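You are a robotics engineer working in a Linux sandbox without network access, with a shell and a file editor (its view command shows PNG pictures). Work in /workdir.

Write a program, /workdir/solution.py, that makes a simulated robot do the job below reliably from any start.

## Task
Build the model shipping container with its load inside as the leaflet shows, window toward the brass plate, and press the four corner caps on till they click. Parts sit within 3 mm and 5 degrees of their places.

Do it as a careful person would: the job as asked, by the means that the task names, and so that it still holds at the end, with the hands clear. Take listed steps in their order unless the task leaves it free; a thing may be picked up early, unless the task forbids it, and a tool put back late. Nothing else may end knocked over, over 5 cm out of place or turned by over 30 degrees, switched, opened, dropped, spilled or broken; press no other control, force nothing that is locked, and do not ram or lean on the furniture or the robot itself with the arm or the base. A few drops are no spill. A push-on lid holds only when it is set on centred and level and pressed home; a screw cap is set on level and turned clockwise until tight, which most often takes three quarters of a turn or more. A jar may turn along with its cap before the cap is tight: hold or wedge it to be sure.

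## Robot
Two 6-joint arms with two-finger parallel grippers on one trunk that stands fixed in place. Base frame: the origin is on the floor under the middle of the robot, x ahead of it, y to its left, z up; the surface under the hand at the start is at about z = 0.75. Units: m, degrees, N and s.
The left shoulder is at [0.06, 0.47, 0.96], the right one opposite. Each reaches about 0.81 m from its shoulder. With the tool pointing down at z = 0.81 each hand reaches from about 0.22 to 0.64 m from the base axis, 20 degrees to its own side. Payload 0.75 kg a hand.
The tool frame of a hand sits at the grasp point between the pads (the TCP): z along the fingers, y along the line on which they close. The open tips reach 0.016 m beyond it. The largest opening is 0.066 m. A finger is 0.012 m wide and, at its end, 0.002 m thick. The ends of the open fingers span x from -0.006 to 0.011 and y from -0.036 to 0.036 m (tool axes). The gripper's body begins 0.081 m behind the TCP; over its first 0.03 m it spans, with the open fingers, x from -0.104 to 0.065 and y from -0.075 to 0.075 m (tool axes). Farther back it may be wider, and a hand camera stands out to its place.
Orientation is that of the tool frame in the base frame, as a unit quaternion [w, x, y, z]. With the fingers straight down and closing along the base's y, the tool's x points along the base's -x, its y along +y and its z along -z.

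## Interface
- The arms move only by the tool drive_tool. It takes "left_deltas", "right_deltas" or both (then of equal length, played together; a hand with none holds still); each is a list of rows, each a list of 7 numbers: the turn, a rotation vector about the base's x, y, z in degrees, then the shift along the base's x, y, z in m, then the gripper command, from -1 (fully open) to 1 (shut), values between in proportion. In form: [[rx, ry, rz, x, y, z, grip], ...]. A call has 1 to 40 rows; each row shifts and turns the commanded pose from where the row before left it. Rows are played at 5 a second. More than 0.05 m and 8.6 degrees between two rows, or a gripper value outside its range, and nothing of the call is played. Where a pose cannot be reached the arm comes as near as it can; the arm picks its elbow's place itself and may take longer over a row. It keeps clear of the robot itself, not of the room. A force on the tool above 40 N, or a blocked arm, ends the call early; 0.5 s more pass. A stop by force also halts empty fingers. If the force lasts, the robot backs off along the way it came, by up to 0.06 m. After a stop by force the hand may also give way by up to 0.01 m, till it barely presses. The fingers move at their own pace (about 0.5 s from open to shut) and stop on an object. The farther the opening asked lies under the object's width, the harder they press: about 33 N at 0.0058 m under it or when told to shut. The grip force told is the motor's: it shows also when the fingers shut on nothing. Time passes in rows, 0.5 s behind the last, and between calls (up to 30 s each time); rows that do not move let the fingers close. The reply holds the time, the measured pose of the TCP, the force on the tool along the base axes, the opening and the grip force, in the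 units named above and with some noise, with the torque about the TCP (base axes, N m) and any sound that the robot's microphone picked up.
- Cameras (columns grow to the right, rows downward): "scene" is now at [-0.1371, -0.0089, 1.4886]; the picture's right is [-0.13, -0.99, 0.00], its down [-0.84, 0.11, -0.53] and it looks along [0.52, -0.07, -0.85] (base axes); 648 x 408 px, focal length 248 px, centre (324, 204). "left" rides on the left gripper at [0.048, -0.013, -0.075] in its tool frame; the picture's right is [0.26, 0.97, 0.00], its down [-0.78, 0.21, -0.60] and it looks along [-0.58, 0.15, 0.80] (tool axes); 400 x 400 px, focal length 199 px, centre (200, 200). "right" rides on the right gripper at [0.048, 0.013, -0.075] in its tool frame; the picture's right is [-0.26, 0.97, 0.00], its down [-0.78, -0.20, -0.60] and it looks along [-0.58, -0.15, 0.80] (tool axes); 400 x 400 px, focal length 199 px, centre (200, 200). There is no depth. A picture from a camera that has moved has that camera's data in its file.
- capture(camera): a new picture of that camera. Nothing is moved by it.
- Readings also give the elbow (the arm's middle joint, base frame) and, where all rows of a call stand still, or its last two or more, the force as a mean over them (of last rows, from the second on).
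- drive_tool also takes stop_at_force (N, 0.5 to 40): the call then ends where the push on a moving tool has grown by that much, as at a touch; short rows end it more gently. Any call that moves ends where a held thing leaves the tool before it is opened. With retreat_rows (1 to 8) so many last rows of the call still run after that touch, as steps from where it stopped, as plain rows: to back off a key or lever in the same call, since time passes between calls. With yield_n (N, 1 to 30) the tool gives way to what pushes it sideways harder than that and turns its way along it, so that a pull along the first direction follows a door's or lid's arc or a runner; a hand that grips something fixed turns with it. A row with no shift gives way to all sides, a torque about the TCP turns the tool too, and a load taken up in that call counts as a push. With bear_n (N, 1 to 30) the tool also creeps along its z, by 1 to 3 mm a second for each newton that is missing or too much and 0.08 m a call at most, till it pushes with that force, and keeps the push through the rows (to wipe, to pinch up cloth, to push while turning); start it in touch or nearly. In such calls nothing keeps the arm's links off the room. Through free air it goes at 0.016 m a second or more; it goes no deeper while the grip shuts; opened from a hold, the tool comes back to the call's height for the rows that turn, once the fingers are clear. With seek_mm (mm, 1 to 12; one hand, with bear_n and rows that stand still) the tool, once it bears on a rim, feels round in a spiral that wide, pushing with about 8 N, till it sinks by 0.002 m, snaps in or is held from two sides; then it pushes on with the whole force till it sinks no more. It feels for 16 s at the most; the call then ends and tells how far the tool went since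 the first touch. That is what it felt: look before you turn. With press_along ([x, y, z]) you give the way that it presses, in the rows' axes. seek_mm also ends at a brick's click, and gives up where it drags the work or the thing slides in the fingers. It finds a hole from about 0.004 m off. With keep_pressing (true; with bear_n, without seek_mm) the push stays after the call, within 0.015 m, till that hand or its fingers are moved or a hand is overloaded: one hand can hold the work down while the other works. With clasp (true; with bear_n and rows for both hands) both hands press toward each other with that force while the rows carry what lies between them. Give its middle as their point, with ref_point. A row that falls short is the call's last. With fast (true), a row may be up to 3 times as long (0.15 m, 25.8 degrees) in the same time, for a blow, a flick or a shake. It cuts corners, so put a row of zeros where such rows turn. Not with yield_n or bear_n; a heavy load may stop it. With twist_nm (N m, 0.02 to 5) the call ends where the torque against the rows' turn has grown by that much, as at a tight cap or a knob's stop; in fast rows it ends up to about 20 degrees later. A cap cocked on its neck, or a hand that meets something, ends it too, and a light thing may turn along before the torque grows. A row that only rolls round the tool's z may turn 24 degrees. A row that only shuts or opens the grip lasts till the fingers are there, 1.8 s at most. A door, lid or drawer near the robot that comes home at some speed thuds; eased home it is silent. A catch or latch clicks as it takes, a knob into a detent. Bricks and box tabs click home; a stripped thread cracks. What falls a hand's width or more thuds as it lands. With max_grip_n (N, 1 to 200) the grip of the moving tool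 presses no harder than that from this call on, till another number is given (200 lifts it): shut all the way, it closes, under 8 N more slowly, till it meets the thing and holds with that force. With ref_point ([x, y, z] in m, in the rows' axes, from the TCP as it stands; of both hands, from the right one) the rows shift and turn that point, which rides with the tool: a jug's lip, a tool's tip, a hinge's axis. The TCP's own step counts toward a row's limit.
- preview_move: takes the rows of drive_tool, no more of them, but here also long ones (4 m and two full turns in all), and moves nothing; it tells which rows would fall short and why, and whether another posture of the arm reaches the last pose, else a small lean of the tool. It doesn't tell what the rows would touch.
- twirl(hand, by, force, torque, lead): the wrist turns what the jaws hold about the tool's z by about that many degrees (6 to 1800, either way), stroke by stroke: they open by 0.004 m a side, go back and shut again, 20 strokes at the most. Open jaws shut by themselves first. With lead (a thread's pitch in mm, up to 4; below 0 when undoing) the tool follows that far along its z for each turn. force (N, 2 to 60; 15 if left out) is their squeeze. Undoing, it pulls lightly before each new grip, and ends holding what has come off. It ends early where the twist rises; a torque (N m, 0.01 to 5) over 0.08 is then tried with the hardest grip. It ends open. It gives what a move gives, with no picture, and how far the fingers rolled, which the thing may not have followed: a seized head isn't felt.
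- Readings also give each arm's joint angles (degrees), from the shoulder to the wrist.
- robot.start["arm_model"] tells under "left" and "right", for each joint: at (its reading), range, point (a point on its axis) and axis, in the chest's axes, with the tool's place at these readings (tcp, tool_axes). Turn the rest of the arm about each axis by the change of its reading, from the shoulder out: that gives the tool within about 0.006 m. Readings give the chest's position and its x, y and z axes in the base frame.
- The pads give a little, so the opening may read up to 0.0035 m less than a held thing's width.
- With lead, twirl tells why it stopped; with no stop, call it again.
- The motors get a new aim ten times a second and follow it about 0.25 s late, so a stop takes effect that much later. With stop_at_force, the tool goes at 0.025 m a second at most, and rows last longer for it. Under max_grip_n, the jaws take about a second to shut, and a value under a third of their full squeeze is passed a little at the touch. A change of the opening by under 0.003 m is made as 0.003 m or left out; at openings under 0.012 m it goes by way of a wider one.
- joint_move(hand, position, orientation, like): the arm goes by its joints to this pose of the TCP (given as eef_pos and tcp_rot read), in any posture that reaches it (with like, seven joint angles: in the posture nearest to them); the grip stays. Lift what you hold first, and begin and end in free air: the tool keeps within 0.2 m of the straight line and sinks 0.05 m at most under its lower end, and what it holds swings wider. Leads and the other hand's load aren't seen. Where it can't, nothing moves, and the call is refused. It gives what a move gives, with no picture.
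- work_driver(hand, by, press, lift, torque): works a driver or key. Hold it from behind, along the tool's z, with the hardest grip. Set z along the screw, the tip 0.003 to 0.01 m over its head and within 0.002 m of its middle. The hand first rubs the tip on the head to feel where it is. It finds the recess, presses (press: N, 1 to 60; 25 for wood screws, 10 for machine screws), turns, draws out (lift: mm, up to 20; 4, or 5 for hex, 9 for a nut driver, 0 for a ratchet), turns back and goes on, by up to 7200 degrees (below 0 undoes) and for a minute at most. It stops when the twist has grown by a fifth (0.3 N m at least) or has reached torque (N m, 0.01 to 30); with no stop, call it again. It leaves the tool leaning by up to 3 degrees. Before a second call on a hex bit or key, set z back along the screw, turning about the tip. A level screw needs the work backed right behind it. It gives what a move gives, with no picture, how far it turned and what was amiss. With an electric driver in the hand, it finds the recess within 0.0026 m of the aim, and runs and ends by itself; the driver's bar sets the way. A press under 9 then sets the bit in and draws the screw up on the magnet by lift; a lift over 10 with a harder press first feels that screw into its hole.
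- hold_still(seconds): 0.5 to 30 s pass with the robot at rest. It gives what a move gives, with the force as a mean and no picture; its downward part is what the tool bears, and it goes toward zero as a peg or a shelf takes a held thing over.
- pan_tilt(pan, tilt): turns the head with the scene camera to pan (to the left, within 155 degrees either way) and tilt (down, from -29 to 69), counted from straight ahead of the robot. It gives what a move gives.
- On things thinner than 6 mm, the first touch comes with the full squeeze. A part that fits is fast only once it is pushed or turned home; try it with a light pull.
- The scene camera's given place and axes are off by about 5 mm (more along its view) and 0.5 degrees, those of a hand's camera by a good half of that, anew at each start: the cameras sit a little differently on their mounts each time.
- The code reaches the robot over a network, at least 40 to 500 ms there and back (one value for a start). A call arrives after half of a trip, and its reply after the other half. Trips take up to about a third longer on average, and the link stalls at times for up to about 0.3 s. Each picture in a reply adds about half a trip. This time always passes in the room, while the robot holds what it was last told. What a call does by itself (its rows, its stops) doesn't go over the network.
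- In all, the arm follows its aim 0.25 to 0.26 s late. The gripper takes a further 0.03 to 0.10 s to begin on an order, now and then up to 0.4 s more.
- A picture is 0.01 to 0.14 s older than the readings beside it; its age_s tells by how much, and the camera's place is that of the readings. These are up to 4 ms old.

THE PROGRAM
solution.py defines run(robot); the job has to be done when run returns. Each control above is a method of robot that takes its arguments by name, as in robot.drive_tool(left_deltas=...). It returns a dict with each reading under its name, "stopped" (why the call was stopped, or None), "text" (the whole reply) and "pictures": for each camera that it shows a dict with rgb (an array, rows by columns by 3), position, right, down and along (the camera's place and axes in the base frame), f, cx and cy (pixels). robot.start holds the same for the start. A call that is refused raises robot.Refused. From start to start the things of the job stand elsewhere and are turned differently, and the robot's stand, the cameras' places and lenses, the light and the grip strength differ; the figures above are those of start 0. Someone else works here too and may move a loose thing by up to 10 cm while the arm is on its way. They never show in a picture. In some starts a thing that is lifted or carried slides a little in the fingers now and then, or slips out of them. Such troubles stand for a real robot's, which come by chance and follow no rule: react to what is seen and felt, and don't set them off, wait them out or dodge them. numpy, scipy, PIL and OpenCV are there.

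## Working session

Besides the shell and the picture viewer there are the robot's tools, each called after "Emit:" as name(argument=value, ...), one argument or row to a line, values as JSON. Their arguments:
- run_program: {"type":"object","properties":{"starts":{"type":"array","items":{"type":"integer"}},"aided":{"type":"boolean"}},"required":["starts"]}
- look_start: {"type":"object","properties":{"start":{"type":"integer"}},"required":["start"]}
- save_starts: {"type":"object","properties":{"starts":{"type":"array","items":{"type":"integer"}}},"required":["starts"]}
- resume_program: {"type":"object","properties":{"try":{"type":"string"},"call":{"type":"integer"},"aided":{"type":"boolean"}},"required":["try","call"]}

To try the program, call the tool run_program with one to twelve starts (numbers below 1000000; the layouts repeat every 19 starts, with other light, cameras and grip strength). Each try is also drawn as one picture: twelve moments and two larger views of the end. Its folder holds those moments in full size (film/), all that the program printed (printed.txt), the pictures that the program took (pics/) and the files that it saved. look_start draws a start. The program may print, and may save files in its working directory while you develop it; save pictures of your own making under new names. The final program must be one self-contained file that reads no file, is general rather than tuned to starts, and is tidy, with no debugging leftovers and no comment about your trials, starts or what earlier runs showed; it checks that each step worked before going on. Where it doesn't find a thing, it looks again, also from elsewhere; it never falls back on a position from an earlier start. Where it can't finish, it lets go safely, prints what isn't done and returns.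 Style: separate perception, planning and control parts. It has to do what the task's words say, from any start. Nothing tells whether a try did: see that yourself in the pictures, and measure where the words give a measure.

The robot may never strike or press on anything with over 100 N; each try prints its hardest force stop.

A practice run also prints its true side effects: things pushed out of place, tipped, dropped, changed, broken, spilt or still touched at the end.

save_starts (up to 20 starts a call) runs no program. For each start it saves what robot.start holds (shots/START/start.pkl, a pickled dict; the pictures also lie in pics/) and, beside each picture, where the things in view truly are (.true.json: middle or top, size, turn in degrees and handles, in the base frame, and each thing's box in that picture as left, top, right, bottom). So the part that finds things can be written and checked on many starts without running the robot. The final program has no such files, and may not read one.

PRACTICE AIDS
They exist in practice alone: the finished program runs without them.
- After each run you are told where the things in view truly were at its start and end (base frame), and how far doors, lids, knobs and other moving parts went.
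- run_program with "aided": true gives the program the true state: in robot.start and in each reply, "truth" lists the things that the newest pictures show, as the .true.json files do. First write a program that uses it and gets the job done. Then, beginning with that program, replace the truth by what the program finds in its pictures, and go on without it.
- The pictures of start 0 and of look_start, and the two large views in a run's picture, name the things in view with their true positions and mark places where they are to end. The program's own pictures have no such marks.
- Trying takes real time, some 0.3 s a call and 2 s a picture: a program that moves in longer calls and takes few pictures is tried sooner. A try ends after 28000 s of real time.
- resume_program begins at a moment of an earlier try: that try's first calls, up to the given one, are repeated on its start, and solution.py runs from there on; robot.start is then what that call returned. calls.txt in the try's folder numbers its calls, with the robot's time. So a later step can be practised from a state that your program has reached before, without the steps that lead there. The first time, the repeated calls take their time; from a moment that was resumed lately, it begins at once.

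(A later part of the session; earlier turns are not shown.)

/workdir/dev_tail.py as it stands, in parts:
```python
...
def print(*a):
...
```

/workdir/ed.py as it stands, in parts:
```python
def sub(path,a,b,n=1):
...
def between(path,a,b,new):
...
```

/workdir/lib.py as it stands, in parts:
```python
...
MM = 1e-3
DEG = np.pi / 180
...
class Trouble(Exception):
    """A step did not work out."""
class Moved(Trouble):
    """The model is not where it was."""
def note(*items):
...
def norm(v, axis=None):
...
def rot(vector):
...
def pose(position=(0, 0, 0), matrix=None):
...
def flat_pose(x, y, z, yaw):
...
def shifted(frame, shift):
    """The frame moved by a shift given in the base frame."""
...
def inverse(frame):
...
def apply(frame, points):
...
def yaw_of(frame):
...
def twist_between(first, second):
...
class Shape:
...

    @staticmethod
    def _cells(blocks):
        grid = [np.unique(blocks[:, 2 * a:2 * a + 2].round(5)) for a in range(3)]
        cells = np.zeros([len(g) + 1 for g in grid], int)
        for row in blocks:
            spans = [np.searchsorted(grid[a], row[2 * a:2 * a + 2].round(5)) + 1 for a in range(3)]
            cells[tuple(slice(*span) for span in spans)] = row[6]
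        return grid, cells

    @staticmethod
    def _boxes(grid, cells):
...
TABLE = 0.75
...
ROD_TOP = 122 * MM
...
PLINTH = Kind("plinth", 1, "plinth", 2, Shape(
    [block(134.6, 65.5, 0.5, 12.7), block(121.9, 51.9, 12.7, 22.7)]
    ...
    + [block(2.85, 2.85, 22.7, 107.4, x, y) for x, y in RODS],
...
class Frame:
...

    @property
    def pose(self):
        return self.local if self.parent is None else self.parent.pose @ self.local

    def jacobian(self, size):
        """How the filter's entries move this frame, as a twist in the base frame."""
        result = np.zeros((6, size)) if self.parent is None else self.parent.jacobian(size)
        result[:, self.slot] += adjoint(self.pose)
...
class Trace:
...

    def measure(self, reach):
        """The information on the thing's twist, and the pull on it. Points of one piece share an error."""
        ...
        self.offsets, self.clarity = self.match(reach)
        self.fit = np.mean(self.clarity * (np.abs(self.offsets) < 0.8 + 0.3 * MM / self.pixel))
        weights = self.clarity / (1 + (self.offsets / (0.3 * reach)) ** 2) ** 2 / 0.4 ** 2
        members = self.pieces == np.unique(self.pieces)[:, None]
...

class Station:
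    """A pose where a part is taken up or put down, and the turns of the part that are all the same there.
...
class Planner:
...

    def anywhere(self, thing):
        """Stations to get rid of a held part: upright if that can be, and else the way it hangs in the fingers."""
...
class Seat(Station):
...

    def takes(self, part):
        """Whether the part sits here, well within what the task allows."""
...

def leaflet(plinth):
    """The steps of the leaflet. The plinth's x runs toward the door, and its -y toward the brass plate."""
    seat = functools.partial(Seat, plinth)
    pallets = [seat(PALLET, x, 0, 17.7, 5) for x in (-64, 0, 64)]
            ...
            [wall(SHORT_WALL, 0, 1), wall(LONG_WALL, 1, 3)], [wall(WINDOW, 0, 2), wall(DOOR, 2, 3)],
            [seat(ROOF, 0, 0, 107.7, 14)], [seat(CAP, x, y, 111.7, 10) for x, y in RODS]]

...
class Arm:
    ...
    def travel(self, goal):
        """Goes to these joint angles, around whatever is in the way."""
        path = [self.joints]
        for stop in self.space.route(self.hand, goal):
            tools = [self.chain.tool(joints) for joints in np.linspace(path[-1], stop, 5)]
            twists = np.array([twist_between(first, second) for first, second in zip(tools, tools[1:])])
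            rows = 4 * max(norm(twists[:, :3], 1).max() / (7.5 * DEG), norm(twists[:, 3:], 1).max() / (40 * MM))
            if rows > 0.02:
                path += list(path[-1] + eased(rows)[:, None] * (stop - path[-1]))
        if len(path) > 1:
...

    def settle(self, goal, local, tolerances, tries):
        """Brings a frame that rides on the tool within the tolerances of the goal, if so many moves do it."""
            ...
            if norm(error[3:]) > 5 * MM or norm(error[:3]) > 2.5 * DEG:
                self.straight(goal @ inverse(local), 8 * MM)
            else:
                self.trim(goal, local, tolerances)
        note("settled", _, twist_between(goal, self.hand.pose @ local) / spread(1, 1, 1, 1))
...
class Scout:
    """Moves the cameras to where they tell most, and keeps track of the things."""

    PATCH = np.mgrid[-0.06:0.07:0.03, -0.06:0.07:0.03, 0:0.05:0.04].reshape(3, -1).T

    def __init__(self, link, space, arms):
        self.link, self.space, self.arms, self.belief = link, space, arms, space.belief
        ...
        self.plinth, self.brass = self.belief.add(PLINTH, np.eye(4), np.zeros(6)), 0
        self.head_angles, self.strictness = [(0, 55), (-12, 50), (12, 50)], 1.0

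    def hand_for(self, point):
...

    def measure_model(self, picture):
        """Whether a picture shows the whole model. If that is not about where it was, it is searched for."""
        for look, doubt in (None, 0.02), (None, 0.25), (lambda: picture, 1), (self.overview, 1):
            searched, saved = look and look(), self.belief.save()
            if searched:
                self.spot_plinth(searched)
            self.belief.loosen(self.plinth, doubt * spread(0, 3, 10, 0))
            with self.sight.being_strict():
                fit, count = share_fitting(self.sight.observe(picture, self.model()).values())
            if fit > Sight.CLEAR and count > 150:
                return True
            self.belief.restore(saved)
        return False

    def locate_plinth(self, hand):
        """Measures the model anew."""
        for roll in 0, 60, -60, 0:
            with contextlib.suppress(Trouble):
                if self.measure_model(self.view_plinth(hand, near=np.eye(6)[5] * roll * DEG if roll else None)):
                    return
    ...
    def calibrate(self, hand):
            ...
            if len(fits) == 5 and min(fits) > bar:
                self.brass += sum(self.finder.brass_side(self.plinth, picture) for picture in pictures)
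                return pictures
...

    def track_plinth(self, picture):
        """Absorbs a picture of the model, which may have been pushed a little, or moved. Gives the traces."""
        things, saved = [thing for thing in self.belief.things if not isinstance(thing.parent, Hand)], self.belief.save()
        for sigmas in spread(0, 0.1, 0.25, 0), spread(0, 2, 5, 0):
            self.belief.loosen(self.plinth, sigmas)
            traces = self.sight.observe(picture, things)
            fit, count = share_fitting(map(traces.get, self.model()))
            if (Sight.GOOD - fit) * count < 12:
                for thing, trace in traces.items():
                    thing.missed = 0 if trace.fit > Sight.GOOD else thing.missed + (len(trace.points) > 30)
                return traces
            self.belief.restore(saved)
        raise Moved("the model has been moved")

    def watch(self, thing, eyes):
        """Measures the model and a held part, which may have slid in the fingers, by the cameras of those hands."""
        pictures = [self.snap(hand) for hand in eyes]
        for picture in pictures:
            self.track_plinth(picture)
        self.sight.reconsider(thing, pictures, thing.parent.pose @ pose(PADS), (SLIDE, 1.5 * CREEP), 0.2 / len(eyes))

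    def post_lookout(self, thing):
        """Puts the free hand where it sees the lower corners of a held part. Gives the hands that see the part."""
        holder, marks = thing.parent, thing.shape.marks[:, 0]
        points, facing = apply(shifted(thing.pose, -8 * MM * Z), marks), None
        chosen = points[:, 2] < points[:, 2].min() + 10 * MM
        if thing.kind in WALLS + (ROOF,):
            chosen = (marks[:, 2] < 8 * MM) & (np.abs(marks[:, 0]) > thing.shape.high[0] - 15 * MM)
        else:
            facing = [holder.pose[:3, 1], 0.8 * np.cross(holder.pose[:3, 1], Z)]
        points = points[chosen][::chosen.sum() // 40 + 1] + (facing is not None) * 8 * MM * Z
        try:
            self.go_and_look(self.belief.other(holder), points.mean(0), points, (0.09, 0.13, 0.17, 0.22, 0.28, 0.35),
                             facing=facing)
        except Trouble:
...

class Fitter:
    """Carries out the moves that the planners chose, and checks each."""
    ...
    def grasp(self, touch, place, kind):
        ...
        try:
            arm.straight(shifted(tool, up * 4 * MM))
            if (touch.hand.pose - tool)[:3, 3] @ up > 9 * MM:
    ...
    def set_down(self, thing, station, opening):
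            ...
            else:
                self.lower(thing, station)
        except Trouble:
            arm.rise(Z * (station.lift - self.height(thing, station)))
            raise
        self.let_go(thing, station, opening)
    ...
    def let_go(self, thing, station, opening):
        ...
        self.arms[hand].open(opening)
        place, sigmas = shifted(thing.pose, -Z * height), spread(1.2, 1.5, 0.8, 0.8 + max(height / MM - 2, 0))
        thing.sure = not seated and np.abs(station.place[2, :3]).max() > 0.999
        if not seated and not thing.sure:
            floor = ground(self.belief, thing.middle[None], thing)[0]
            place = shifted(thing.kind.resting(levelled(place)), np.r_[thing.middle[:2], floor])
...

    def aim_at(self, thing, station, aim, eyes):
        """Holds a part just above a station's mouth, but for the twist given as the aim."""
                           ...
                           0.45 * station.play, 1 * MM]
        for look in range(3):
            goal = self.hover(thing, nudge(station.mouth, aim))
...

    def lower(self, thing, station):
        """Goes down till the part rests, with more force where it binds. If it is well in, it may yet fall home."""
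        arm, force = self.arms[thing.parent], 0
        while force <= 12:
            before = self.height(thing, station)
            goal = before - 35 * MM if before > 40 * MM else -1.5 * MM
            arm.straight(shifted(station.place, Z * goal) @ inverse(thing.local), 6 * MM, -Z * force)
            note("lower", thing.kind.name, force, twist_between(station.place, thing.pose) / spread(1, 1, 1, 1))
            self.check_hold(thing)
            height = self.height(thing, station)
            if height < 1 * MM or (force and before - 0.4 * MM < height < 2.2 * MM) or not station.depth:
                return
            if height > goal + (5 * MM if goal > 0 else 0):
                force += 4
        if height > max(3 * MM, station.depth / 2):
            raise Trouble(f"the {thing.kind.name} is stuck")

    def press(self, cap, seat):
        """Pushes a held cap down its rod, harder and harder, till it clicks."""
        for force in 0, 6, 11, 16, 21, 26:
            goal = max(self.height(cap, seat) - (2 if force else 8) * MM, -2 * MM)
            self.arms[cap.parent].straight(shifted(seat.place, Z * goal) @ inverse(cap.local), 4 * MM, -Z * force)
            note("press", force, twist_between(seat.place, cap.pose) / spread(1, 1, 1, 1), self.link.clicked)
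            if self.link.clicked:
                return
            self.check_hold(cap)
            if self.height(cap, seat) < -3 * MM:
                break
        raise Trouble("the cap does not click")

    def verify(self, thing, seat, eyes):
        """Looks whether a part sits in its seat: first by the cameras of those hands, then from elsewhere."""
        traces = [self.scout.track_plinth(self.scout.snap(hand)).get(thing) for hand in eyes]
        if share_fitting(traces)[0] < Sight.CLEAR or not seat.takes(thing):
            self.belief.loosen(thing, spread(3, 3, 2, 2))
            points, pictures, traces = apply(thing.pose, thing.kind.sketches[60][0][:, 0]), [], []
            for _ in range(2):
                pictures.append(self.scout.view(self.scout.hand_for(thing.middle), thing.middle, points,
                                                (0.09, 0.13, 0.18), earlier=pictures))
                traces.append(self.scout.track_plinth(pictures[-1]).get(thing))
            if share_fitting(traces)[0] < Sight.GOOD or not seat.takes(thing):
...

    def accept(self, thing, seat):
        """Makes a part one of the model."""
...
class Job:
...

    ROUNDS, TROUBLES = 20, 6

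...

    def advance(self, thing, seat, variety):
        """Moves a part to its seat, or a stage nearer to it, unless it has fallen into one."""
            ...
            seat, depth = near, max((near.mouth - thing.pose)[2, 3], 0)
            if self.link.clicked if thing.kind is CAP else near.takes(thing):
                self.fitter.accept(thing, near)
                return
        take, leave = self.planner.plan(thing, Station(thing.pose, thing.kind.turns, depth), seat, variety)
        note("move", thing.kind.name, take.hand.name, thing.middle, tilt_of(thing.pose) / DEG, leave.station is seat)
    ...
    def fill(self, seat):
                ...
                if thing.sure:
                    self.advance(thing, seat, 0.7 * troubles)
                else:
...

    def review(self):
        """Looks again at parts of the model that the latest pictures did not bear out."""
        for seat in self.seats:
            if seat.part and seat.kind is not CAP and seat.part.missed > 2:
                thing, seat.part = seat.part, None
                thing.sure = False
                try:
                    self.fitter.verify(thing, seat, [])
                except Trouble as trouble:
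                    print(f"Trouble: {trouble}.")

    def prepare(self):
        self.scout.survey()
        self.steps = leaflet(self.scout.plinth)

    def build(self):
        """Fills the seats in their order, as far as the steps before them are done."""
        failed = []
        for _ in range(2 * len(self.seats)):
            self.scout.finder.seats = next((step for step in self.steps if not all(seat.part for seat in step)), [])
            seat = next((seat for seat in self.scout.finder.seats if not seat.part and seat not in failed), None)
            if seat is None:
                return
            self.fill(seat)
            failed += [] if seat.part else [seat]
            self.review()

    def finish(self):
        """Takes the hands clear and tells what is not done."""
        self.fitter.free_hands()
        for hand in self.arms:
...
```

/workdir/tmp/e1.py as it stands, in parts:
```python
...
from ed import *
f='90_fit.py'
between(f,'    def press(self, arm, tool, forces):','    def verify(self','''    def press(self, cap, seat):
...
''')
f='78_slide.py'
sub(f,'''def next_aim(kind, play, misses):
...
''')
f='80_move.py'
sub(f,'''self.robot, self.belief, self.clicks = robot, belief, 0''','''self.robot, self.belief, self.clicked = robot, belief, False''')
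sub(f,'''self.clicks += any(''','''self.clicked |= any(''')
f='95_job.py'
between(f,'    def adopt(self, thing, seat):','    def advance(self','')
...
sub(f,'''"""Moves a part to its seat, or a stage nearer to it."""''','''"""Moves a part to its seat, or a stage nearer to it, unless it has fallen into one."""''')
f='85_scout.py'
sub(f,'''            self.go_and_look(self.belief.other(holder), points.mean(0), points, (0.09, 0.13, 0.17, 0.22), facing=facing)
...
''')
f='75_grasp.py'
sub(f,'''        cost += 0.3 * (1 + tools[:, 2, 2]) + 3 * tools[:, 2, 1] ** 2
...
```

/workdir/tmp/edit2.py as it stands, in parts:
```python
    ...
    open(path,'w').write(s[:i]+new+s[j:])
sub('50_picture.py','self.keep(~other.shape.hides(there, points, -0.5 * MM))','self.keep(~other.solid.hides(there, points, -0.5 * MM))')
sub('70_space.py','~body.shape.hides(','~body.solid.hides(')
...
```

```bash
cd /workdir; python3 - <<'EOF'
from ed import *
sub('50_picture.py','''        self.fit = np.mean(self.clarity * (np.abs(self.offsets) < 0.8 + 0.3 * MM / self.pixel))
''','''        self.fit = np.average(self.clarity * (np.abs(self.offsets) < 0.8 + 0.3 * MM / self.pixel), weights=self.say())
''')
sub('50_picture.py','''    def measure(self, reach):''','''    def say(self):
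        """How much each point counts for the fit. Of the largest things, the long edges must not outvote the rest."""
        ways = np.abs(self.tangents).argmax(1)
        return 1 / np.maximum(np.bincount(ways), 50)[ways] if self.thing.kind in (PLINTH, BOARD) else None

    def measure(self, reach):''')
between('85_scout.py','    def measure_model(self','    def locate_plinth','''    def measure_model(self, picture):
        """Whether a picture shows the whole model. If that is not clearly where it was, it is searched for."""
        best, state = 0.75 * self.usual[picture.hand], None
        for look, doubt in (None, 0.02), (None, 0.25), (lambda: picture, 1), (self.overview, 1):
            with self.belief.trial():
                if look:
                    self.spot_plinth(look())
                self.belief.loosen(self.plinth, doubt * spread(0, 3, 10, 0))
                with self.sight.being_strict():
                    fit, count = share_fitting(self.sight.observe(picture, self.model()).values())
                if fit > best and count > 150:
                    best, state = fit, self.belief.save()
            if best > 0.88 * self.usual[picture.hand]:
                break
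        if state:
            self.belief.restore(state)
        return bool(state)

''')
sub('85_scout.py','''                self.brass += sum(''','''                self.usual[hand] = np.mean(fits)
                self.brass += sum(''')
sub('85_scout.py','''        self.head_angles, self.strictness = [(0, 55), (-12, 50), (12, 50)], 1.0
''','''        self.head_angles, self.strictness, self.usual = [(0, 55), (-12, 50), (12, 50)], 1.0, {}
''')
sub('85_scout.py','''    """Moves the cameras to where they tell most, and keeps track of the things."""
''','''    """Moves the cameras to where they tell most, and keeps track of the things.

    usual: how well the model fits the pictures of each hand when it is where it is thought to be.
    """
''')
between('85_scout.py','    def track_plinth(self','    def watch(self','''    def track_plinth(self, picture):
        """Absorbs a picture of the model, which may have been pushed a little, or moved. Gives the traces."""
        things, saved = [thing for thing in self.belief.things if not isinstance(thing.parent, Hand)], self.belief.save()
        for sigmas, share in (spread(0, 0.1, 0.25, 0), 0.7), (spread(0, 2, 5, 0), 0.82):
            self.belief.loosen(self.plinth, sigmas)
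            traces = self.sight.observe(picture, things)
            fit, count = share_fitting(map(traces.get, self.model()))
            if (share * self.usual[picture.hand] - fit) * count < 12:
                self.usual[picture.hand] += 0.1 * (fit - self.usual[picture.hand]) * (count > 150)
                for thing, trace in traces.items():
                    thing.missed = 0 if trace.fit > Sight.GOOD else thing.missed + (len(trace.points) > 30)
                return traces
            self.belief.restore(saved)
        raise Moved("the model has been moved")

    def study(self, thing):
        """Measures a part of the model from two sides. Gives how well the pictures bear it out."""
        points, pictures = apply(thing.pose, thing.kind.sketches[60][0][:, 0]), []
        for _ in range(2):
            pictures.append(self.view(self.hand_for(thing.middle), thing.middle, points, (0.09, 0.13, 0.18),
                                      earlier=pictures))
            self.track_plinth(pictures[-1])
        return self.sight.reconsider(thing, pictures, pose(thing.middle), (spread(3, 3, 2, 3), spread(1, 1, 1, 1)), 0.15)

    def twist_of(self, post):
        """Looks at a post from above. Gives how far it is twisted on its rod."""
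        marks = POST.shape.marks[:, 0]
        points = apply(post.pose, marks[marks[:, 2] > POST.height - 4 * MM])
        self.belief.loosen(post, spread(0.1, 4, 0.4, 0.1))
        self.track_plinth(self.view(self.hand_for(post.middle), points.mean(0), points, (0.07, 0.1, 0.13), facing=[Z]))
        note("twist", post.local[:3, 3], yaw_of(post.local) / DEG, np.sqrt(self.belief.doubt(post, post.parent)[2, 2]) / DEG)
        return abs(yaw_of(post.local))

''')
# gentle descents
sub('80_move.py','''        path = [self.joints]
        for stop in self.space.route(self.hand, goal):
            tools = [self.chain.tool(joints) for joints in np.linspace(path[-1], stop, 5)]
''','''        path, balls = [self.joints], self.space.balls(self.hand)
        for stop in self.space.route(self.hand, goal):
            tools = np.array([self.chain.tool(joints) for joints in np.linspace(path[-1], stop, 5)])
''')
sub('80_move.py','''            if rows > 0.02:
''','''            first, last = lowest_points(tools[::4], balls)
            if last < TABLE + ROD_TOP:
                rows = max(rows, (first - last) / (12 * MM))
            if rows > 0.02:
''')
sub('80_move.py','"""Goes to these joint angles, around whatever is in the way."""','"""Goes to these joint angles, around whatever is in the way, and slowly down among the things."""')
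sub('80_move.py','def settle(self, goal, local, tolerances, tries):','def settle(self, goal, local, tolerances, tries, force=None):')
sub('80_move.py','''self.straight(goal @ inverse(local), 8 * MM)
            else:
                self.trim(goal, local, tolerances)''','''self.straight(goal @ inverse(local), 8 * MM, force)
            else:
                self.trim(goal, local, tolerances, force)''')
sub('90_fit.py','arm.straight(shifted(tool, up * 4 * MM))','arm.straight(shifted(tool, up * 4 * MM), 9 * MM)')
# stations
sub('75_grasp.py','''    @property
    def mouth(self):''','''    @property
    def home(self):
        return self.local

    @property
    def mouth(self):''')
sub('75_grasp.py','''class Station:''','''class Prod(Grip):
    """A way to hold the end of one finger squarely before the +y face of a post, the tool tipped away from it."""

    GAP, OPENING = 4 * MM, 14 * MM

    def __init__(self, lean, side):
        super().__init__(pose((0, POST.width / 2 + self.GAP, POST.grip_height)), 0, lean, 0)
        self.end = pose((3 * MM, -side * (self.OPENING / 2 + 2.5 * MM), 16 * MM))
        matrix = rot(Y * lean) @ rot(X * -22 * DEG) @ DOWN * (side, side, 1)
        self.tool = self.frame @ pose(matrix=matrix) @ inverse(self.end)


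class Station:''')
sub('75_grasp.py','''    def anywhere(self, thing):''','''    def prod(self, seat):
        """The best touch for pushing on one of the outer faces of the post in a seat."""
        grips = [Prod(lean * DEG, side) for lean in range(-42, 43, 7) for side in (-1, 1)]
        outward = np.array([step for step in POST.turns if step[2, 2] > 0 and step[:3, 1] @ seat.local[:3, 3] > 0])
        costs, touches = self.table(seat.part, grips, Station(seat.home, outward))
        if np.isinf(costs).all():
            raise Trouble("no hand gets at the post")
        return touches[np.argmin(costs + [touch.grip.cost for touch in touches])]

    def anywhere(self, thing):''')
sub('78_slide.py','''    @property
    def place(self):
        """Where the part has to go''','''    @property
    def home(self):
        return self.plinth.pose @ self.local

    @property
    def place(self):
        """Where the part has to go''')
between('78_slide.py','    def takes(self, part):','\n\ndef leaflet','''    def takes(self, part, slack=1.0):
        """Whether the part sits here, well within what the task allows. Along a wall, the posts see to that."""
        error = twist_between(self.home, part.pose) * (1, 1, bool(self.kind.folds), self.kind not in WALLS, 1, 1)
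        rise = (apply(inverse(self.home) @ part.pose, part.shape.corners) - part.shape.corners)[:, 2].max()
        note("seat", self.kind.name, error / spread(1, 1, 1, 1), rise / MM)
        turned = norm(error[:2] if self.kind is POST else error[:3])
        return turned < slack * 4.2 * DEG and max(norm(error[3:]), rise) < slack * 2.7 * MM
''')
sub('78_slide.py','seat(ROOF, 0, 0, 107.7, 14)','seat(ROOF, 0, 0, 108.2, 13.5)')
# fitter
sub('90_fit.py','''            else:
                self.lower(thing, station)
''','''            else:
                self.lower(thing, station)
                self.centre(thing, station)
''')
sub('90_fit.py','''        place, sigmas = shifted(thing.pose, -Z * height), spread(1.2, 1.5, 0.8, 0.8 + max(height / MM - 2, 0))
        thing.sure = not seated and np.abs(station.place[2, :3]).max() > 0.999
        if not seated and not thing.sure:
''','''        place, sigmas = shifted(thing.pose, -Z * height), spread(1.2, 1.5, 0.8, 0.8)
        thing.sure = not seated and np.abs(station.place[2, :3]).max() > 0.999
        if seated:
            place = flat_pose(*thing.middle[:2], place[2, 3], yaw_of(place))
            sigmas = spread(0.3, min(0.4 * MM / thing.shape.high[0] / DEG, 1.5), 0.5, 0.3 + max(height / MM - 2.5, 0))
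        elif not thing.sure:
''')
between('90_fit.py','    def aim_at(self','        for look in range(3):','''    @staticmethod
    def tolerances(thing, station):
        half = thing.shape.high[:2]
        return np.r_[np.minimum(0.9 * MM / half[::-1], 1 * DEG), min(0.3 * station.play[1] / half[0], 1 * DEG),
                     0.45 * station.play, 1 * MM]

    def aim_at(self, thing, station, aim, eyes):
        """Holds a part just above a station's mouth, but for the twist given as the aim."""
        tolerances = self.tolerances(thing, station)
''')
between('90_fit.py','    def lower(self','    def press(self','''    def lower(self, thing, station):
        """Goes down till the part rests, or in a recess nearly does, with more force where it binds.

        One that sticks when it is well in may yet fall home once it is let go.
        """
        arm, force, floor = self.arms[thing.parent], 0, 0.8 * MM if station.depth else -1.5 * MM
        while force <= 12 and self.height(thing, station) > floor + 1.3 * MM:
            before = self.height(thing, station)
            goal = before - 35 * MM if before > 40 * MM else floor
            arm.straight(shifted(station.home, Z * goal) @ inverse(thing.local), 6 * MM, -Z * force)
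            note("lower", thing.kind.name, force, twist_between(station.home, thing.pose) / spread(1, 1, 1, 1))
            self.check_hold(thing)
            if not station.depth:
                return
            if self.height(thing, station) > goal + (5 * MM if goal > floor else 0):
                force += 4
        if self.height(thing, station) > max(3 * MM, station.depth / 2):
            raise Trouble(f"the {thing.kind.name} is stuck")

    def centre(self, thing, station):
        """Brings a part that is all but down into the middle of its play."""
        if isinstance(station, Seat) and thing.kind not in (POST, ROOF):
            if thing.kind in WALLS:
                self.scout.track_plinth(self.scout.snap(thing.parent))
            middle, goal = pose(thing.shape.middle), shifted(station.home, Z * max(self.height(thing, station), 1 * MM))
            self.arms[thing.parent].settle(goal @ middle, thing.local @ middle, 1.3 * self.tolerances(thing, station), 4,
                                           self.NO_FORCE)

    def square(self, seat):
        """Pushes a post that is twisted on its rod flat against that, till a look shows it square."""
        for tries in range(4):
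            if self.scout.twist_of(seat.part) < TWIST_BAR * DEG:
                return
            if tries == 3:
                raise Trouble("a post stays twisted")
            touch = self.planner.prod(seat)
            hand, arm, end = touch.hand, self.arms[touch.hand], touch.grip.end
            self.approach(touch, seat.home, Planner.CLEAR, Prod.OPENING)
            self.scout.track_plinth(self.scout.snap(hand))
            tool, inward = touch.tool(seat.home), -(seat.home @ touch.turn)[:3, 1]
            arm.straight(tool, 9 * MM)
            arm.settle(tool @ end, end, spread(2, 1.5, 0.8, 2), 3)
            for depth, force in (1 * MM, 0), (2 * MM, 2.5), (-Prod.GAP, 0):
                arm.straight(shifted(tool, inward * (Prod.GAP + depth)), 3 * MM, inward * force)
                note("prod", force, twist_between(seat.home @ touch.turn @ touch.grip.frame, hand.pose @ end)[3:] / MM)
            self.withdraw(hand, Prod.OPENING, Planner.CLEAR)

''')
between('90_fit.py','    def verify(self','    def accept(self','''    def verify(self, thing, seat, eyes):
        """Looks whether a part sits in its seat: first by the cameras of those hands, then from elsewhere."""
        traces = [self.scout.track_plinth(self.scout.snap(hand)).get(thing) for hand in eyes]
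        if share_fitting(traces)[0] < Sight.CLEAR or not seat.takes(thing):
            if self.scout.study(thing) < Sight.GOOD or not seat.takes(thing):
                raise Trouble(f"the {thing.kind.name} does not sit right")
        self.accept(thing, seat)

''')
sub('90_fit.py','class Fitter:','TWIST_BAR = 3.0\n\n\nclass Fitter:')
sub('95_job.py','ROUNDS, TROUBLES = 20, 6','ROUNDS, TROUBLES, FAILURES = 16, 5, 3')
sub('95_job.py','def advance(self, thing, seat, variety):','def advance(self, thing, seat, troubles):')
sub('95_job.py','near.takes(thing):','near.takes(thing, 1 + 0.15 * troubles):')
sub('95_job.py','depth), seat, variety)','depth), seat, 0.7 * troubles)')
sub('95_job.py','self.advance(thing, seat, 0.7 * troubles)','self.advance(thing, seat, troubles)')
between('95_job.py','    def review(self','    def prepare','''    def review(self):
        """While the model is open, looks again at its parts that the latest pictures did not bear out."""
        for seat in self.seats if self.open_seats(ROOF) else []:
            if seat.part and seat.part.missed > 2:
                thing, seat.part = seat.part, None
                thing.sure = False
                try:
                    self.fitter.verify(thing, seat, [])
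                except Trouble as trouble:
                    print(f"Trouble: {trouble}.")

    def square_posts(self):
        """The walls may have twisted the posts on their rods."""
        for seat in [seat for seat in self.seats if seat.kind is POST]:
            for _ in range(2):
                try:
                    self.fitter.square(seat)
                    break
                except Trouble as trouble:
                    print(f"Trouble: {trouble}.")
                    self.recover(seat)

''')
between('95_job.py','    def build(self','    def finish','''    def build(self):
        """Fills the seats in their order. One that fails is tried again after the others of its step."""
        failed = []
        for _ in range(2 * len(self.seats)):
            self.scout.finder.seats = next((step for step in self.steps if not all(seat.part for seat in step)), [])
            seat = min((seat for seat in self.scout.finder.seats if not seat.part), key=failed.count, default=None)
            if seat is None or len(failed) == self.FAILURES:
                return
            if seat.kind is ROOF:
                self.square_posts()
            self.fill(seat)
            failed += [] if seat.part else [seat]
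            self.review()

''')
EOF
./build.sh dev; python3 lint.py lib.py; sed -n 1,245p sim.py
```

```text
unused ['run']
unknown attrs ['Refused', 'T', 'append', 'astype', 'clip', 'copy', 'get', 'items', 'max', 'min', 'pop', 'setdefault', 'sum', 'tolist']
"""sim.py layout seed [slip slide move] : my own rough stand-in for the robot, to test the program's logic offline"""
import os; os.environ['OMP_NUM_THREADS']='1'
import sys, pickle, time, numpy as np, cv2
from rp import load
m=load(os.environ.get('SOL','/workdir/solution.py')); globals().update({k:v for k,v in vars(m).items() if not k.startswith('__') and k not in('print','run','picture','observe','fill','prepare')})
KINDS={k.name:k for k in PARTS+(PLINTH,BOARD)}
RGB={'table':(.52,.53,.46)}
def colour(name):
    r,b,v=Picture.COLOURS[name][0]; t=np.array(RGB['table']); c=t*np.exp([r,0,b]); return c/c.max()*t.max()*np.exp(v)
def box_faces(lo,hi):
    F=[]
    for a in range(3):
        b,c=(a+1)%3,(a+2)%3
        for s,v in((-1,lo[a]),(1,hi[a])):
            q=np.zeros((4,3)); q[:,a]=v; q[:,b]=lo[b],hi[b],hi[b],lo[b]; q[:,c]=lo[c],lo[c],hi[c],hi[c]; F.append((q,np.eye(3)[a]*s))
    return F
def cyl_faces(x,y,r,lo,hi,n=24):
    a=np.arange(n+1)*2*np.pi/n; P=np.c_[x+r*np.cos(a),y+r*np.sin(a)]; F=[(np.c_[P[:-1],np.full(n,lo)],-Z),(np.c_[P[:-1],np.full(n,hi)],Z)]
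    for i in range(n): F.append((np.array([[*P[i],lo],[*P[i+1],lo],[*P[i+1],hi],[*P[i],hi]]),np.array([np.cos(a[i]+np.pi/n),np.sin(a[i]+np.pi/n),0])))
    return F
_F={}
def faces(shape,col,kind=None):
    key=id(shape)
    if key not in _F:
        F=[(q,n,colour('yellow') if kind is ROOF and hi[2]>.01 else col*.55 if kind is PLINTH and hi[2]<.013 else col) for lo,hi in shape.boxes for q,n in box_faces(lo,hi)]+[(q,n,col) for c in shape.cylinders for q,n in cyl_faces(*c)]
        if kind is PLINTH:
            F=[(q,n,col) for q,n,c in F]+[(q,n,col*.7) for q,n in box_faces(np.array([-134.7,-65.6,.5])*MM,np.array([134.7,65.6,12.8])*MM)]+[(q,n,np.array([.6,.48,.15])) for q,n in box_faces(np.array([-45,-66.2,2])*MM,np.array([45,-65,11])*MM)]
        if kind is CAP: F+=[(q,n,col*.25) for q,n in cyl_faces(0,0,3.2*MM,-.15*MM,MM,10)]
        if kind is ROOF: F+=[(q,n,col*.3) for x,y in RODS for q,n in cyl_faces(x*MM,y*MM,3.4*MM,MM,4.15*MM,10)]
        _F[key]=(shape,F,np.array([f[0][0] for f in F]),np.array([f[1] for f in F]))
    return _F[key][1:]
def render(cam,f,w,h,bodies,fingers,rng,k=3):
    W,H=w*k,h*k; fk=f*k; cx,cy=(w/2-.55+.5)*k-.5,(h/2-.55+.5)*k-.5
    zb=np.zeros((H,W),np.float32); idx=np.zeros((H,W),np.uint16); pal=[(.25,.15,.1)]; back=inverse(cam)
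    U=((np.arange(W)-cx)/fk).astype(np.float32); V=((np.arange(H)-cy)/fk).astype(np.float32)[:,None]
    for T,(F,P0,N0) in bodies:
        v=back@T; eye=inverse(v)[:3,3]
        for i in np.flatnonzero(((eye-P0)*N0).sum(1)>1e-6):
            q,n,c=F[i]; p=apply(v,q)
            if p[:,2].max()<.01: continue
            if p[:,2].min()<.01:
                o=[]
                for a,b in zip(p,np.roll(p,-1,0)):
                    if a[2]>=.01:o.append(a)
                    if (a[2]<.01)!=(b[2]<.01): o.append(a+(b-a)*(.01-a[2])/(b[2]-a[2]))
                p=np.array(o)
            px=p[:,:2]/p[:,2:]*fk+(cx,cy); x0,y0=np.maximum(np.floor(px.min(0)),0).astype(int); x1,y1=np.minimum(np.ceil(px.max(0))+1,(W,H)).astype(int)
            if x1<=x0 or y1<=y0: continue
            if np.abs(px).max()>6000:
                ok,px=cv2.intersectConvexConvex(cv2.convexHull(np.float32(px)),np.float32([[-9,-9],[W+9,-9],[W+9,H+9],[-9,H+9]]))
                if px is None: continue
                px=px.reshape(-1,2)
            mask=np.zeros((y1-y0,x1-x0),np.uint8); cv2.fillConvexPoly(mask,np.int32(np.rint((px-(x0,y0))*16)),1,8,4)
            nc=v[:3,:3]@n; nc=np.float32(nc/(nc@p[0])); wz=np.minimum(nc[0]*U[x0:x1]+(nc[1]*V[y0:y1]+nc[2]),np.float32(1/p[:,2].min()))
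            sel=(mask>0)&(wz>zb[y0:y1,x0:x1]); np.copyto(zb[y0:y1,x0:x1],wz,where=sel); np.copyto(idx[y0:y1,x0:x1],len(pal),where=sel)
            nw=T[:3,:3]@n; pal.append(c*(.72+.28*nw[2]+.1*nw[0]+.06*nw[1]))
    for cs in fingers:
        pal.append((.1,.1,.1)); cv2.fillConvexPoly(idx,cv2.convexHull(np.int32((cs[:,:2]/np.maximum(cs[:,2:],.002)*fk+(cx,cy)).clip(-20000,20000))),len(pal)-1)
    pal=np.uint8(np.clip(np.array(pal)*255,0,255)); im=cv2.resize(pal[idx],(w,h),interpolation=cv2.INTER_AREA).astype(np.float32)
    d=cv2.resize(zb,(w,h),interpolation=cv2.INTER_AREA); d=1/np.maximum(d,.5); im*=(1-np.clip((d-cv2.GaussianBlur(d,(0,0),4))*90,0,.25))[...,None]
    return np.uint8(np.clip(cv2.GaussianBlur(im,(0,0),.6)+rng.normal(0,2,im.shape),0,255))
class Obj:
    def __init__(s,kind,T): s.kind,s.shape,s.solid,s.local,s.parent,s.seat,s.latched=kind,kind.shape,kind.solid,T,None,None,False
    @property
    def pose(s): return s.local if s.parent is None else s.parent.pose@s.local
    @property
    def middle(s): return apply(s.pose,s.shape.middle)
    def put(s,parent,T): s.parent,s.local=parent,T if parent is None else inverse(parent.pose)@T
class SArm:
    def __init__(s,name,rng):
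        s.name,s.chain=name,Chain(SIDES[name]); s.off=rng.normal(0,1,6)*np.array([.8,.4,.4,1.8,1.8,2])*DEG; s.boff=rng.normal(0,.7*MM,3)
        s.q=s.chain.solve(pose((.32,.15*SIDES[name],1.05),DOWN)); s.free=s.q; s.cmd=s.chain.tool(s.q); s.open=WIDEST; s.grip=-1; s.held=None; s.rod=None; s.force=0
        s.mount=nudge(CAMERA_MOUNT[name],rng.normal(0,1,6)*spread(.2,.2,1.8,3)); s.wob=np.zeros(6); s.bias=rng.normal(0,.04*DEG,(2,6))
    @property
    def pose(s): return shifted(s.chain.tool(s.q+s.off),s.boff)
class Sim:
    class Refused(Exception): pass
    def __init__(s,layout,seed,slip=0,slide=0,move=0):
        s.rng=rng=np.random.default_rng(seed*100+layout); s.p=slip,slide,move; s.clock=0; s.sound=''; s.events=[]; s.warned={}; s.moves=0
        T,_=pickle.load(open('/workdir/tmp/worlds.pkl','rb'))[layout]; s.things=[]; s.fix=[]
        for n,P in T:
            k=KINDS[n]; o=Obj(k,P)
            if k in(PLINTH,BOARD) or k in WALLS: o.local=flat_pose(*P[:2,3],RACK_FLOOR if k in WALLS else TABLE,yaw_of(P))
            elif np.abs(P[2,:3]).max()>.985: s.rest(o,P)
            s.things.append(o)
            if k in WALLS: s.fix.append((k,Fixture(k.rack,o.pose)))
        s.plinth=s.things[0]; s.seats=[t for st in leaflet(s.plinth) for t in st]
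        s.edge=min(.27,min(apply(o.pose,o.shape.corners)[:,0].min() for o in s.things)-.02)
        while sum(o.kind is CAP for o in s.things)<4: o=Obj(CAP,pose((.56,-.55,.8))); s.drop(o,.02); s.things.append(o)
        s.arms={n:SArm(n,rng) for n in SIDES}; s.head=(-5,55); s.serr=rng.normal(0,1,6)*spread(.3,.3,3,5)
        s.table=Shape([block(600,750,-30,0,s.edge/MM+600,0)])
        s.start=s.reply(); s.start['pictures']={n:s.shot(n) for n in('scene','left','right')}
    def log(s,*a): s.events.append('c%d '%m.DEV.calls+' '.join(map(m._fmt,a))); m.note('SIM',*a)
    def floor(s,P,skip):
        h=np.full(len(P),TABLE)
        for t in s.things:
            if t is not skip and t.kind in(BOARD,PLINTH,PALLET,BIN,ROOF) and t.pose[2,2]>.99 and not isinstance(t.parent,SArm):
                L=apply(inverse(t.pose),P)[:,:2]
                for lo,hi in t.solid.boxes:
                    if (hi-lo)[:2].max()>.01: h=np.maximum(h,((L>=lo[:2])&(L<=hi[:2])).all(1)*(t.pose[2,3]+hi[2]))
        return h
    def rest(s,o,P):
        mid=apply(P,o.shape.middle); R=levelled(P) if o.kind.folds else turn_onto(P[:3,2],Z*np.sign(P[2,2]) if abs(P[2,2])>.7 else unit(P[:3,2]*(1,1,0)))@P[:3,:3]
        T=shifted(o.kind.resting(R.round(9)),np.r_[mid[:2],0]); pts=apply(T,o.shape.marks[::3,0]); pts=pts[pts[:,2]<.004]
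        o.put(None,shifted(T,Z*s.floor(pts,o).max()))
    def clash(s,o):
        P=apply(o.pose,o.shape.marks[::3,0]); return any(t is not o and (t.solid.distance(apply(inverse(t.pose),P))<-.0005).any() for t in s.things+[f for _,f in s.fix]) or o.middle[0]<s.edge+.02
    def drop(s,o,far,keep=False):
        mid=o.middle; P0=o.pose
        for n in range(300):
            R=P0[:3,:3] if keep else rot(Z*s.rng.uniform(0,7))@rot(Y*np.pi/2*s.rng.choice({PALLET:[0,0,0,2],BIN:[0,0,1,2],POST:[1],ROOF:[0],CAP:[0,1,2]}.get(o.kind,[0,1])))
            s.rest(o,pose(mid+s.rng.normal(0,far*(1+n/30),3),R)); P=apply(o.pose,o.shape.marks[::3,0])
            if not s.clash(o) and np.ptp(s.floor(P,o))<.006 and not((keep or o.kind is POST) and s.floor(P,o).max()>.7625): return
    def shot(s,n):
        B=[(pose(Z*TABLE),faces(s.table,np.array(RGB['table'])))]+[(o.pose,faces(o.shape,colour(o.kind.colour),o.kind)) for o in s.things]+[(f.pose,faces(f.shape,colour('wood'))) for _,f in s.fix]
        for a in s.arms.values():
            if a.name!=n:
                e,w=a.chain.forward(a.q+a.off)[1][2:4]; B+=[(a.pose,faces(gripper_shape(round(a.open/MM)),np.full(3,.13))),(pose(w,turn_onto(Z,e-w)),faces(FOREARM_SHAPE,np.full(3,.13)))]
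        if n=='scene':
            told=pose((-.135,0,1.49),rot(Z*s.head[0]*DEG)@rot(Y*s.head[1]*DEG)@np.array([[0,0,1],[-1,0,0],[0,-1,0.]])); rgb=render(nudge(told,s.serr),280,648,408,B,[],s.rng); f,c=280.,(324.,204.)
        else:
            a=s.arms[n]; told=a.chain.tool(a.q)@CAMERA_MOUNT[n]; f,c=199.,(200.,200.)
            rgb=render(a.pose@a.mount,f,400,400,B,[apply(inverse(a.mount),x) for x in finger_corners(a.open)],s.rng)
        return dict(position=told[:3,3],right=told[:3,0],down=told[:3,1],along=told[:3,2],f=f,cx=c[0],cy=c[1],rgb=rgb)
    def reply(s,stop=None):
        s.clock+=.8; r=dict(stopped=stop,text=s.sound,clock=round(s.clock,1),pictures={}); s.sound=''
        for n,a in s.arms.items():
            T=a.chain.tool(a.q); r.update({n+'_eef_pos':T[:3,3].round(4).tolist(),n+'_tcp_rot':np.roll(Rotation.from_matrix(T[:3,:3]).as_quat(),1).round(3).tolist(),n+'_joint angles':np.insert(a.q/DEG,2,0).round(1).tolist(),n+'_gripper_width':round(a.open-(.0005 if a.held else 0),4),n+'_contact_force':[0,0,a.force]})
        return r
    def capture(s,camera): s.clock+=.5; return dict(stopped=None,text='',pictures={camera:s.shot(camera)})
    def pan_tilt(s,pan,tilt): s.head=pan,tilt; return s.reply()
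    def joint_move(s,hand,position,orientation,like):
        a=s.arms[hand]; a.cmd=pose(position,Rotation.from_quat(np.roll(orientation,-1)).as_matrix()); s.step(a,a.cmd); s.clock+=1.5; return s.reply()
    def slots(s,o):
        """places where the part can go in: (key, pose, depth, play)"""
        out=[(t,t.place,t.depth,t.play) for t in s.seats if t.kind is o.kind and not t.part and all(g.part for g in t.guides)]
        return out+[(f,f.pose,.02,np.array([.004,.0008])) for k,f in s.fix if k is o.kind]
    def sunk(s,o):
        """how far the held part is under what bears it"""
        P=o.pose
        for key,T,depth,play in s.slots(o):
            L=inverse(T)@P; L=min(L@o.kind.turns,key=lambda x:norm(x[:3,:3]-np.eye(3)))
            if norm(L[:2,3])<.012 and L[2,2]>.97:
                yaw=abs(yaw_of(L))*o.shape.high[1::-1]*bool(o.kind.folds)
                if L[2,3]>depth: o.seat=None; return -1
                if o.seat is not key and (np.abs(L[:2,3])+yaw<play+.0002).all(): o.seat=key
                if o.seat is key: return (.002 if o.kind is CAP and not o.latched else 0)-L[2,3]
                return depth-L[2,3]-.0005
        o.seat=None; pts=apply(P,o.shape.corners if o.kind.folds else o.shape.marks[::3,0])
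        return -1 if pts[:,2].min()>.89 else (s.floor(pts,o)-pts[:,2]).max()
    def step(s,a,T):
        c=a.chain.solve(T); c[[3,5]]+=np.round((a.free-c)[[3,5]]/(2*np.pi))*2*np.pi; tool,pts,axes=a.chain.forward(c)
        lo,hi=Arm.LAGS+Arm.SAGS*np.cross(np.repeat([pts[3],tool[:3,3]],3,0)-pts,axes)[:,2]+a.bias
        q=np.clip(a.free,c+lo+a.wob,c+hi+a.wob); before=a.pose; a.free=a.q=q; a.force=0; up=-1
        if a.held: up=s.sunk(a.held)
        elif a.open<.002:
            tip=apply(a.pose,np.array([[-2,0,16],[8.5,0,16]])*MM); tip=tip[tip[:,2].argmin()]
            for o in s.things:
                if o.kind is CAP and norm((o.middle-tip)[:2])<.008 and (o.pose[2,3]+CAP.height-tip[2])>0: up=o.pose[2,3]+CAP.height-tip[2]; cap=o
        if up>0:
            J=a.chain.jacobian(q)[5]; a.force=up/(J@(J/Arm.STIFFNESS)); a.q=q+J/Arm.STIFFNESS*a.force*.9; o=a.held or cap
            if o.kind is CAP and o.seat and not o.latched and a.force>s.rng.uniform(3,14):
                o.latched=True; s.sound='heard: snap'
                if not a.held: o.put(s.plinth,o.seat.place)
        if a.rod is not None:
            d=(a.pose@pose(PADS)-before@pose(PADS))[:2,3]; st=Slider.dragged(state_of(s.plinth),a.rod,complex(*d))[0]; s.plinth.local=flat_pose(st[0],st[1],TABLE,st[2])
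    def warn(s,what,depth):
        if depth>s.warned.get((what,m.DEV.calls//6),.0015): s.warned[what,m.DEV.calls//6]=depth+.004; s.log('HIT',what,'%.1f mm'%(depth*1e3))
    def hits(s,a):
        class H: parent=a
        b=hand_balls(H,a.open); b[60:,3]-=.005; P=apply(a.pose,b[:,:3]); s.warn(a.name+' hand/table',(TABLE+b[:,3]-P[:,2]).max())
        oa=[x for x in s.arms.values() if x is not a][0]; other=Fixture(gripper_shape(round(oa.open/MM)),oa.pose); L=apply(a.held.pose,a.held.shape.marks[::4,0]) if a.held else None
        for o in s.things+[f for _,f in s.fix]+[other]:
            if o is a.held or (a.rod is not None and o is s.plinth): continue
            back=inverse(o.pose); name=o.kind.name if hasattr(o,'kind') else 'arm' if o is other else 'rack'
            if norm(apply(back,a.pose[:3,3])-o.solid.middle)>o.solid.radius+.25: continue
            if not(a.open<.002 and name=='cap'): s.warn(a.name+' hand/'+name,(b[:,3]-o.solid.distance(apply(back,P))).max())
            if a.held and not a.held.seat and a.force==0: s.warn(a.held.kind.name+'/'+name,-o.solid.distance(apply(back,L)).min()-.001)
    def release(s,a):
        o,a.held=a.held,None; key=o.seat; a.soft=m.DEV.calls+1
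        if key is None:
            h=-s.sunk(o); P=o.pose; s.rest(o,P)
            if h>.012 or h<-.5 or s.clash(o) or o.kind in WALLS or (o.kind is POST and 12*DEG<tilt_of(P)<45*DEG): s.log('FELL',o.kind.name,h); s.drop(o,.015)
            else: o.local=shifted(o.local,s.rng.normal(0,.0005,3)*(1,1,0))
        elif isinstance(key,Seat):
            L=inverse(key.place)@o.pose; t=min(o.kind.turns,key=lambda x:norm((L@x)[:3,:3]-np.eye(3)))
            o.put(s.plinth,key.place@pose(np.r_[(L@t)[:2,3].clip(-.0006,.0006)*(.3 if o.kind is POST else 1),.002*(o.kind is CAP and not o.latched)])); key.part=o
        else: o.put(None,flat_pose(*o.pose[:2,3],RACK_FLOOR,yaw_of(o.pose))); o.seat=None
    def fingers(s,a,g):
        want=(1-g)/2*WIDEST
        if g==a.grip: return
        a.grip=g; s.clock+=.5
        if g<1:
            if a.held: s.release(a)
            a.rod=None; a.open=want; return
        pad=a.pose@pose(PADS); line=np.c_[np.zeros(133),np.linspace(-.033,.033,133),np.zeros(133)]; line=line[np.abs(line[:,1])<a.open/2]
        for o in s.things:
            if o.kind is BOARD or norm(o.middle-pad[:3,3])>.2: continue
            ins=np.any([o.solid.distance(apply(inverse(o.pose)@pad,line+d))<0 for d in np.array([(0,0,0),(3,0,3),(-3,0,3),(3,0,-8),(-3,0,-8)])*MM],0)
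            if ins.any():
                if o is s.plinth: a.open=.0059; L=apply(inverse(o.pose),pad[:3,3]); a.rod=complex(.113*np.sign(L[0]),.043*np.sign(L[1])); return
                L=inverse(pad)@o.pose; mid=apply(inverse(L),line[ins].mean(0)); ax=L[:3,np.abs(L[1,:3]).argmax()]; ax=ax*np.sign(ax[1])
                if not o.kind.folds and abs(L[1,2])<.7: ax=unit(Y-L[:3,2]*L[1,2])
                R=turn_onto(ax,Y)@L[:3,:3]; L=pose(-R@mid,R); pts=apply(L,o.shape.marks[:,0])[:,1]; L[1,3]-=apply(L,o.shape.middle)[1]
                a.open=.02 if o.kind is ROOF else np.ptp(pts); a.held=o; a.t0=s.clock; o.put(a,pad@L)
                if o.latched: s.log('BAD pulled a latched cap')
                if isinstance(o.seat,Seat): o.seat.part=None
                o.seat=([k for k,T,d,p in s.slots(o) if norm((o.middle-apply(T,o.shape.middle)))<.006]+[None])[0]
                u=s.rng.random(); a.fate='slip' if u<s.p[0] and o.kind not in WALLS else 'slide' if u>1-s.p[1] else None; a.when=s.rng.uniform(1,9); return
        a.open=0.
    def drive_tool(s,max_grip_n=None,**kw):
        (k,rows),=kw.items(); a=s.arms[k.split('_')[0]]; assert 1<=len(rows)<=40
        if any(norm(r[:3])>8.6 or norm(r[3:6])>.05 or abs(r[6])>1 or not np.isfinite(r).all() for r in rows): raise s.Refused('row too long')
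        if len(rows)>8 and not a.held and a.rod is None and m.DEV.calls>45 and s.moves<1 and s.rng.random()<s.p[2]:
            end=a.pose[:3,3]+np.sum([r[3:6] for r in rows],0); o=min([o for o in s.things if o.parent is None and o.kind is not BOARD and o.kind not in WALLS],key=lambda o:norm(o.middle-end))
            if norm(o.middle-end)<.12 and norm(o.middle-a.pose[:3,3])>.15:
                old=o.pose; s.moves+=1
                if o is s.plinth:
                    for n in range(99):
                        o.local=nudge(old,s.rng.normal(0,1,6)*spread(0,8,45,0)*(1-n/98))
                        if not s.clash(o): break
                else: s.drop(o,.045,True)
                s.log('MOVED',o.kind.name,norm((o.pose-old)[:3,3]))
        a.wob=s.rng.normal(0,1,6)*Arm.SCATTER*.6*(np.abs(np.array(rows)[:,:6]).sum()>0)+a.wob*(np.abs(np.array(rows)[:,:6]).sum()==0)
        for n,r in enumerate(rows):
            new=pose(a.cmd[:3,3]+r[3:6],rot(np.array(r[:3])*DEG)@a.cmd[:3,:3]); k=1+int(norm(r[3:6])/.0015) if a.held and norm(r[3:6])<.013 else 1
            for j in range(k): s.step(a,blend(a.cmd,new,(j+1)/k))
            a.cmd=new; s.clock+=.2; s.fingers(a,r[6])
            if norm(r[:6])>0 and not(getattr(a,'soft',0)>=m.DEV.calls and n<2): s.hits(a)
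            if a.force>40: a.cmd=a.chain.tool(a.q); s.log('FORCE',a.force); return s.reply('the force passed its limit')
            if a.held and a.fate and s.clock>a.t0+a.when and norm(r[:6])>0 and not a.held.seat:
                o,fate,a.fate=a.held,a.fate,None; s.log(fate.upper(),o.kind.name,o.middle)
                if fate=='slide':
                    pad=a.pose@pose(PADS); o.put(a,pad@pose(s.rng.normal(0,.002,3)*(1,0,1),rot(Y*s.rng.normal(0,8*DEG)))@inverse(pad)@o.pose)
                else:
                    a.held=None; a.open=0.; o.put(None,o.pose); s.drop(o,.025); s.log('lies',o.middle,tilt_of(o.pose)/DEG); a.cmd=a.chain.tool(a.q); return s.reply('the held thing left the tool')
        return s.reply()
if __name__=='__main__':
    layout,seed=int(sys.argv[1]),int(sys.argv[2]); p=list(map(float,sys.argv[3:6])); d='/workdir/runs/s%d_%d'%(layout,seed)
    os.system(f'rm -rf {d}; mkdir -p {d}'); os.chdir(d); sim=Sim(layout,seed,*p); m.DEV.draw=bool(os.environ.get('DRAW')); out=[]; m._print=lambda *a: out.append(' '.join(map(str,a)))
    if not os.environ.get('DRAW'): m.pickle=type('P',(),dict(dump=lambda *a:0,Pickler=pickle.Pickler,Unpickler=pickle.Unpickler)); m.snapshot=lambda job:0
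    m.run(sim); left=[t.kind.name for t in sim.seats if not t.part or (t.kind is CAP and not t.part.latched)]
    if left==['cap']: print([(t.part and (t.part.latched)) for t in sim.seats[-4:]],[(o.middle.round(3),round(tilt_of(o.pose)/DEG),o.latched) for o in sim.things if o.kind is CAP])
    L=sorted(out[:-1]+sim.events,key=lambda l:int(l.split()[0][1:]))
    print('== s%d_%d'%(layout,seed),'OK' if not left else 'FAILED %d left (%s)'%(len(left),left[0]),out[-1]); print('\n'.join('   '+(l if 'Traceback' in l or 'File' in l else l[:110]) for l in L if 'is built' not in l))
```

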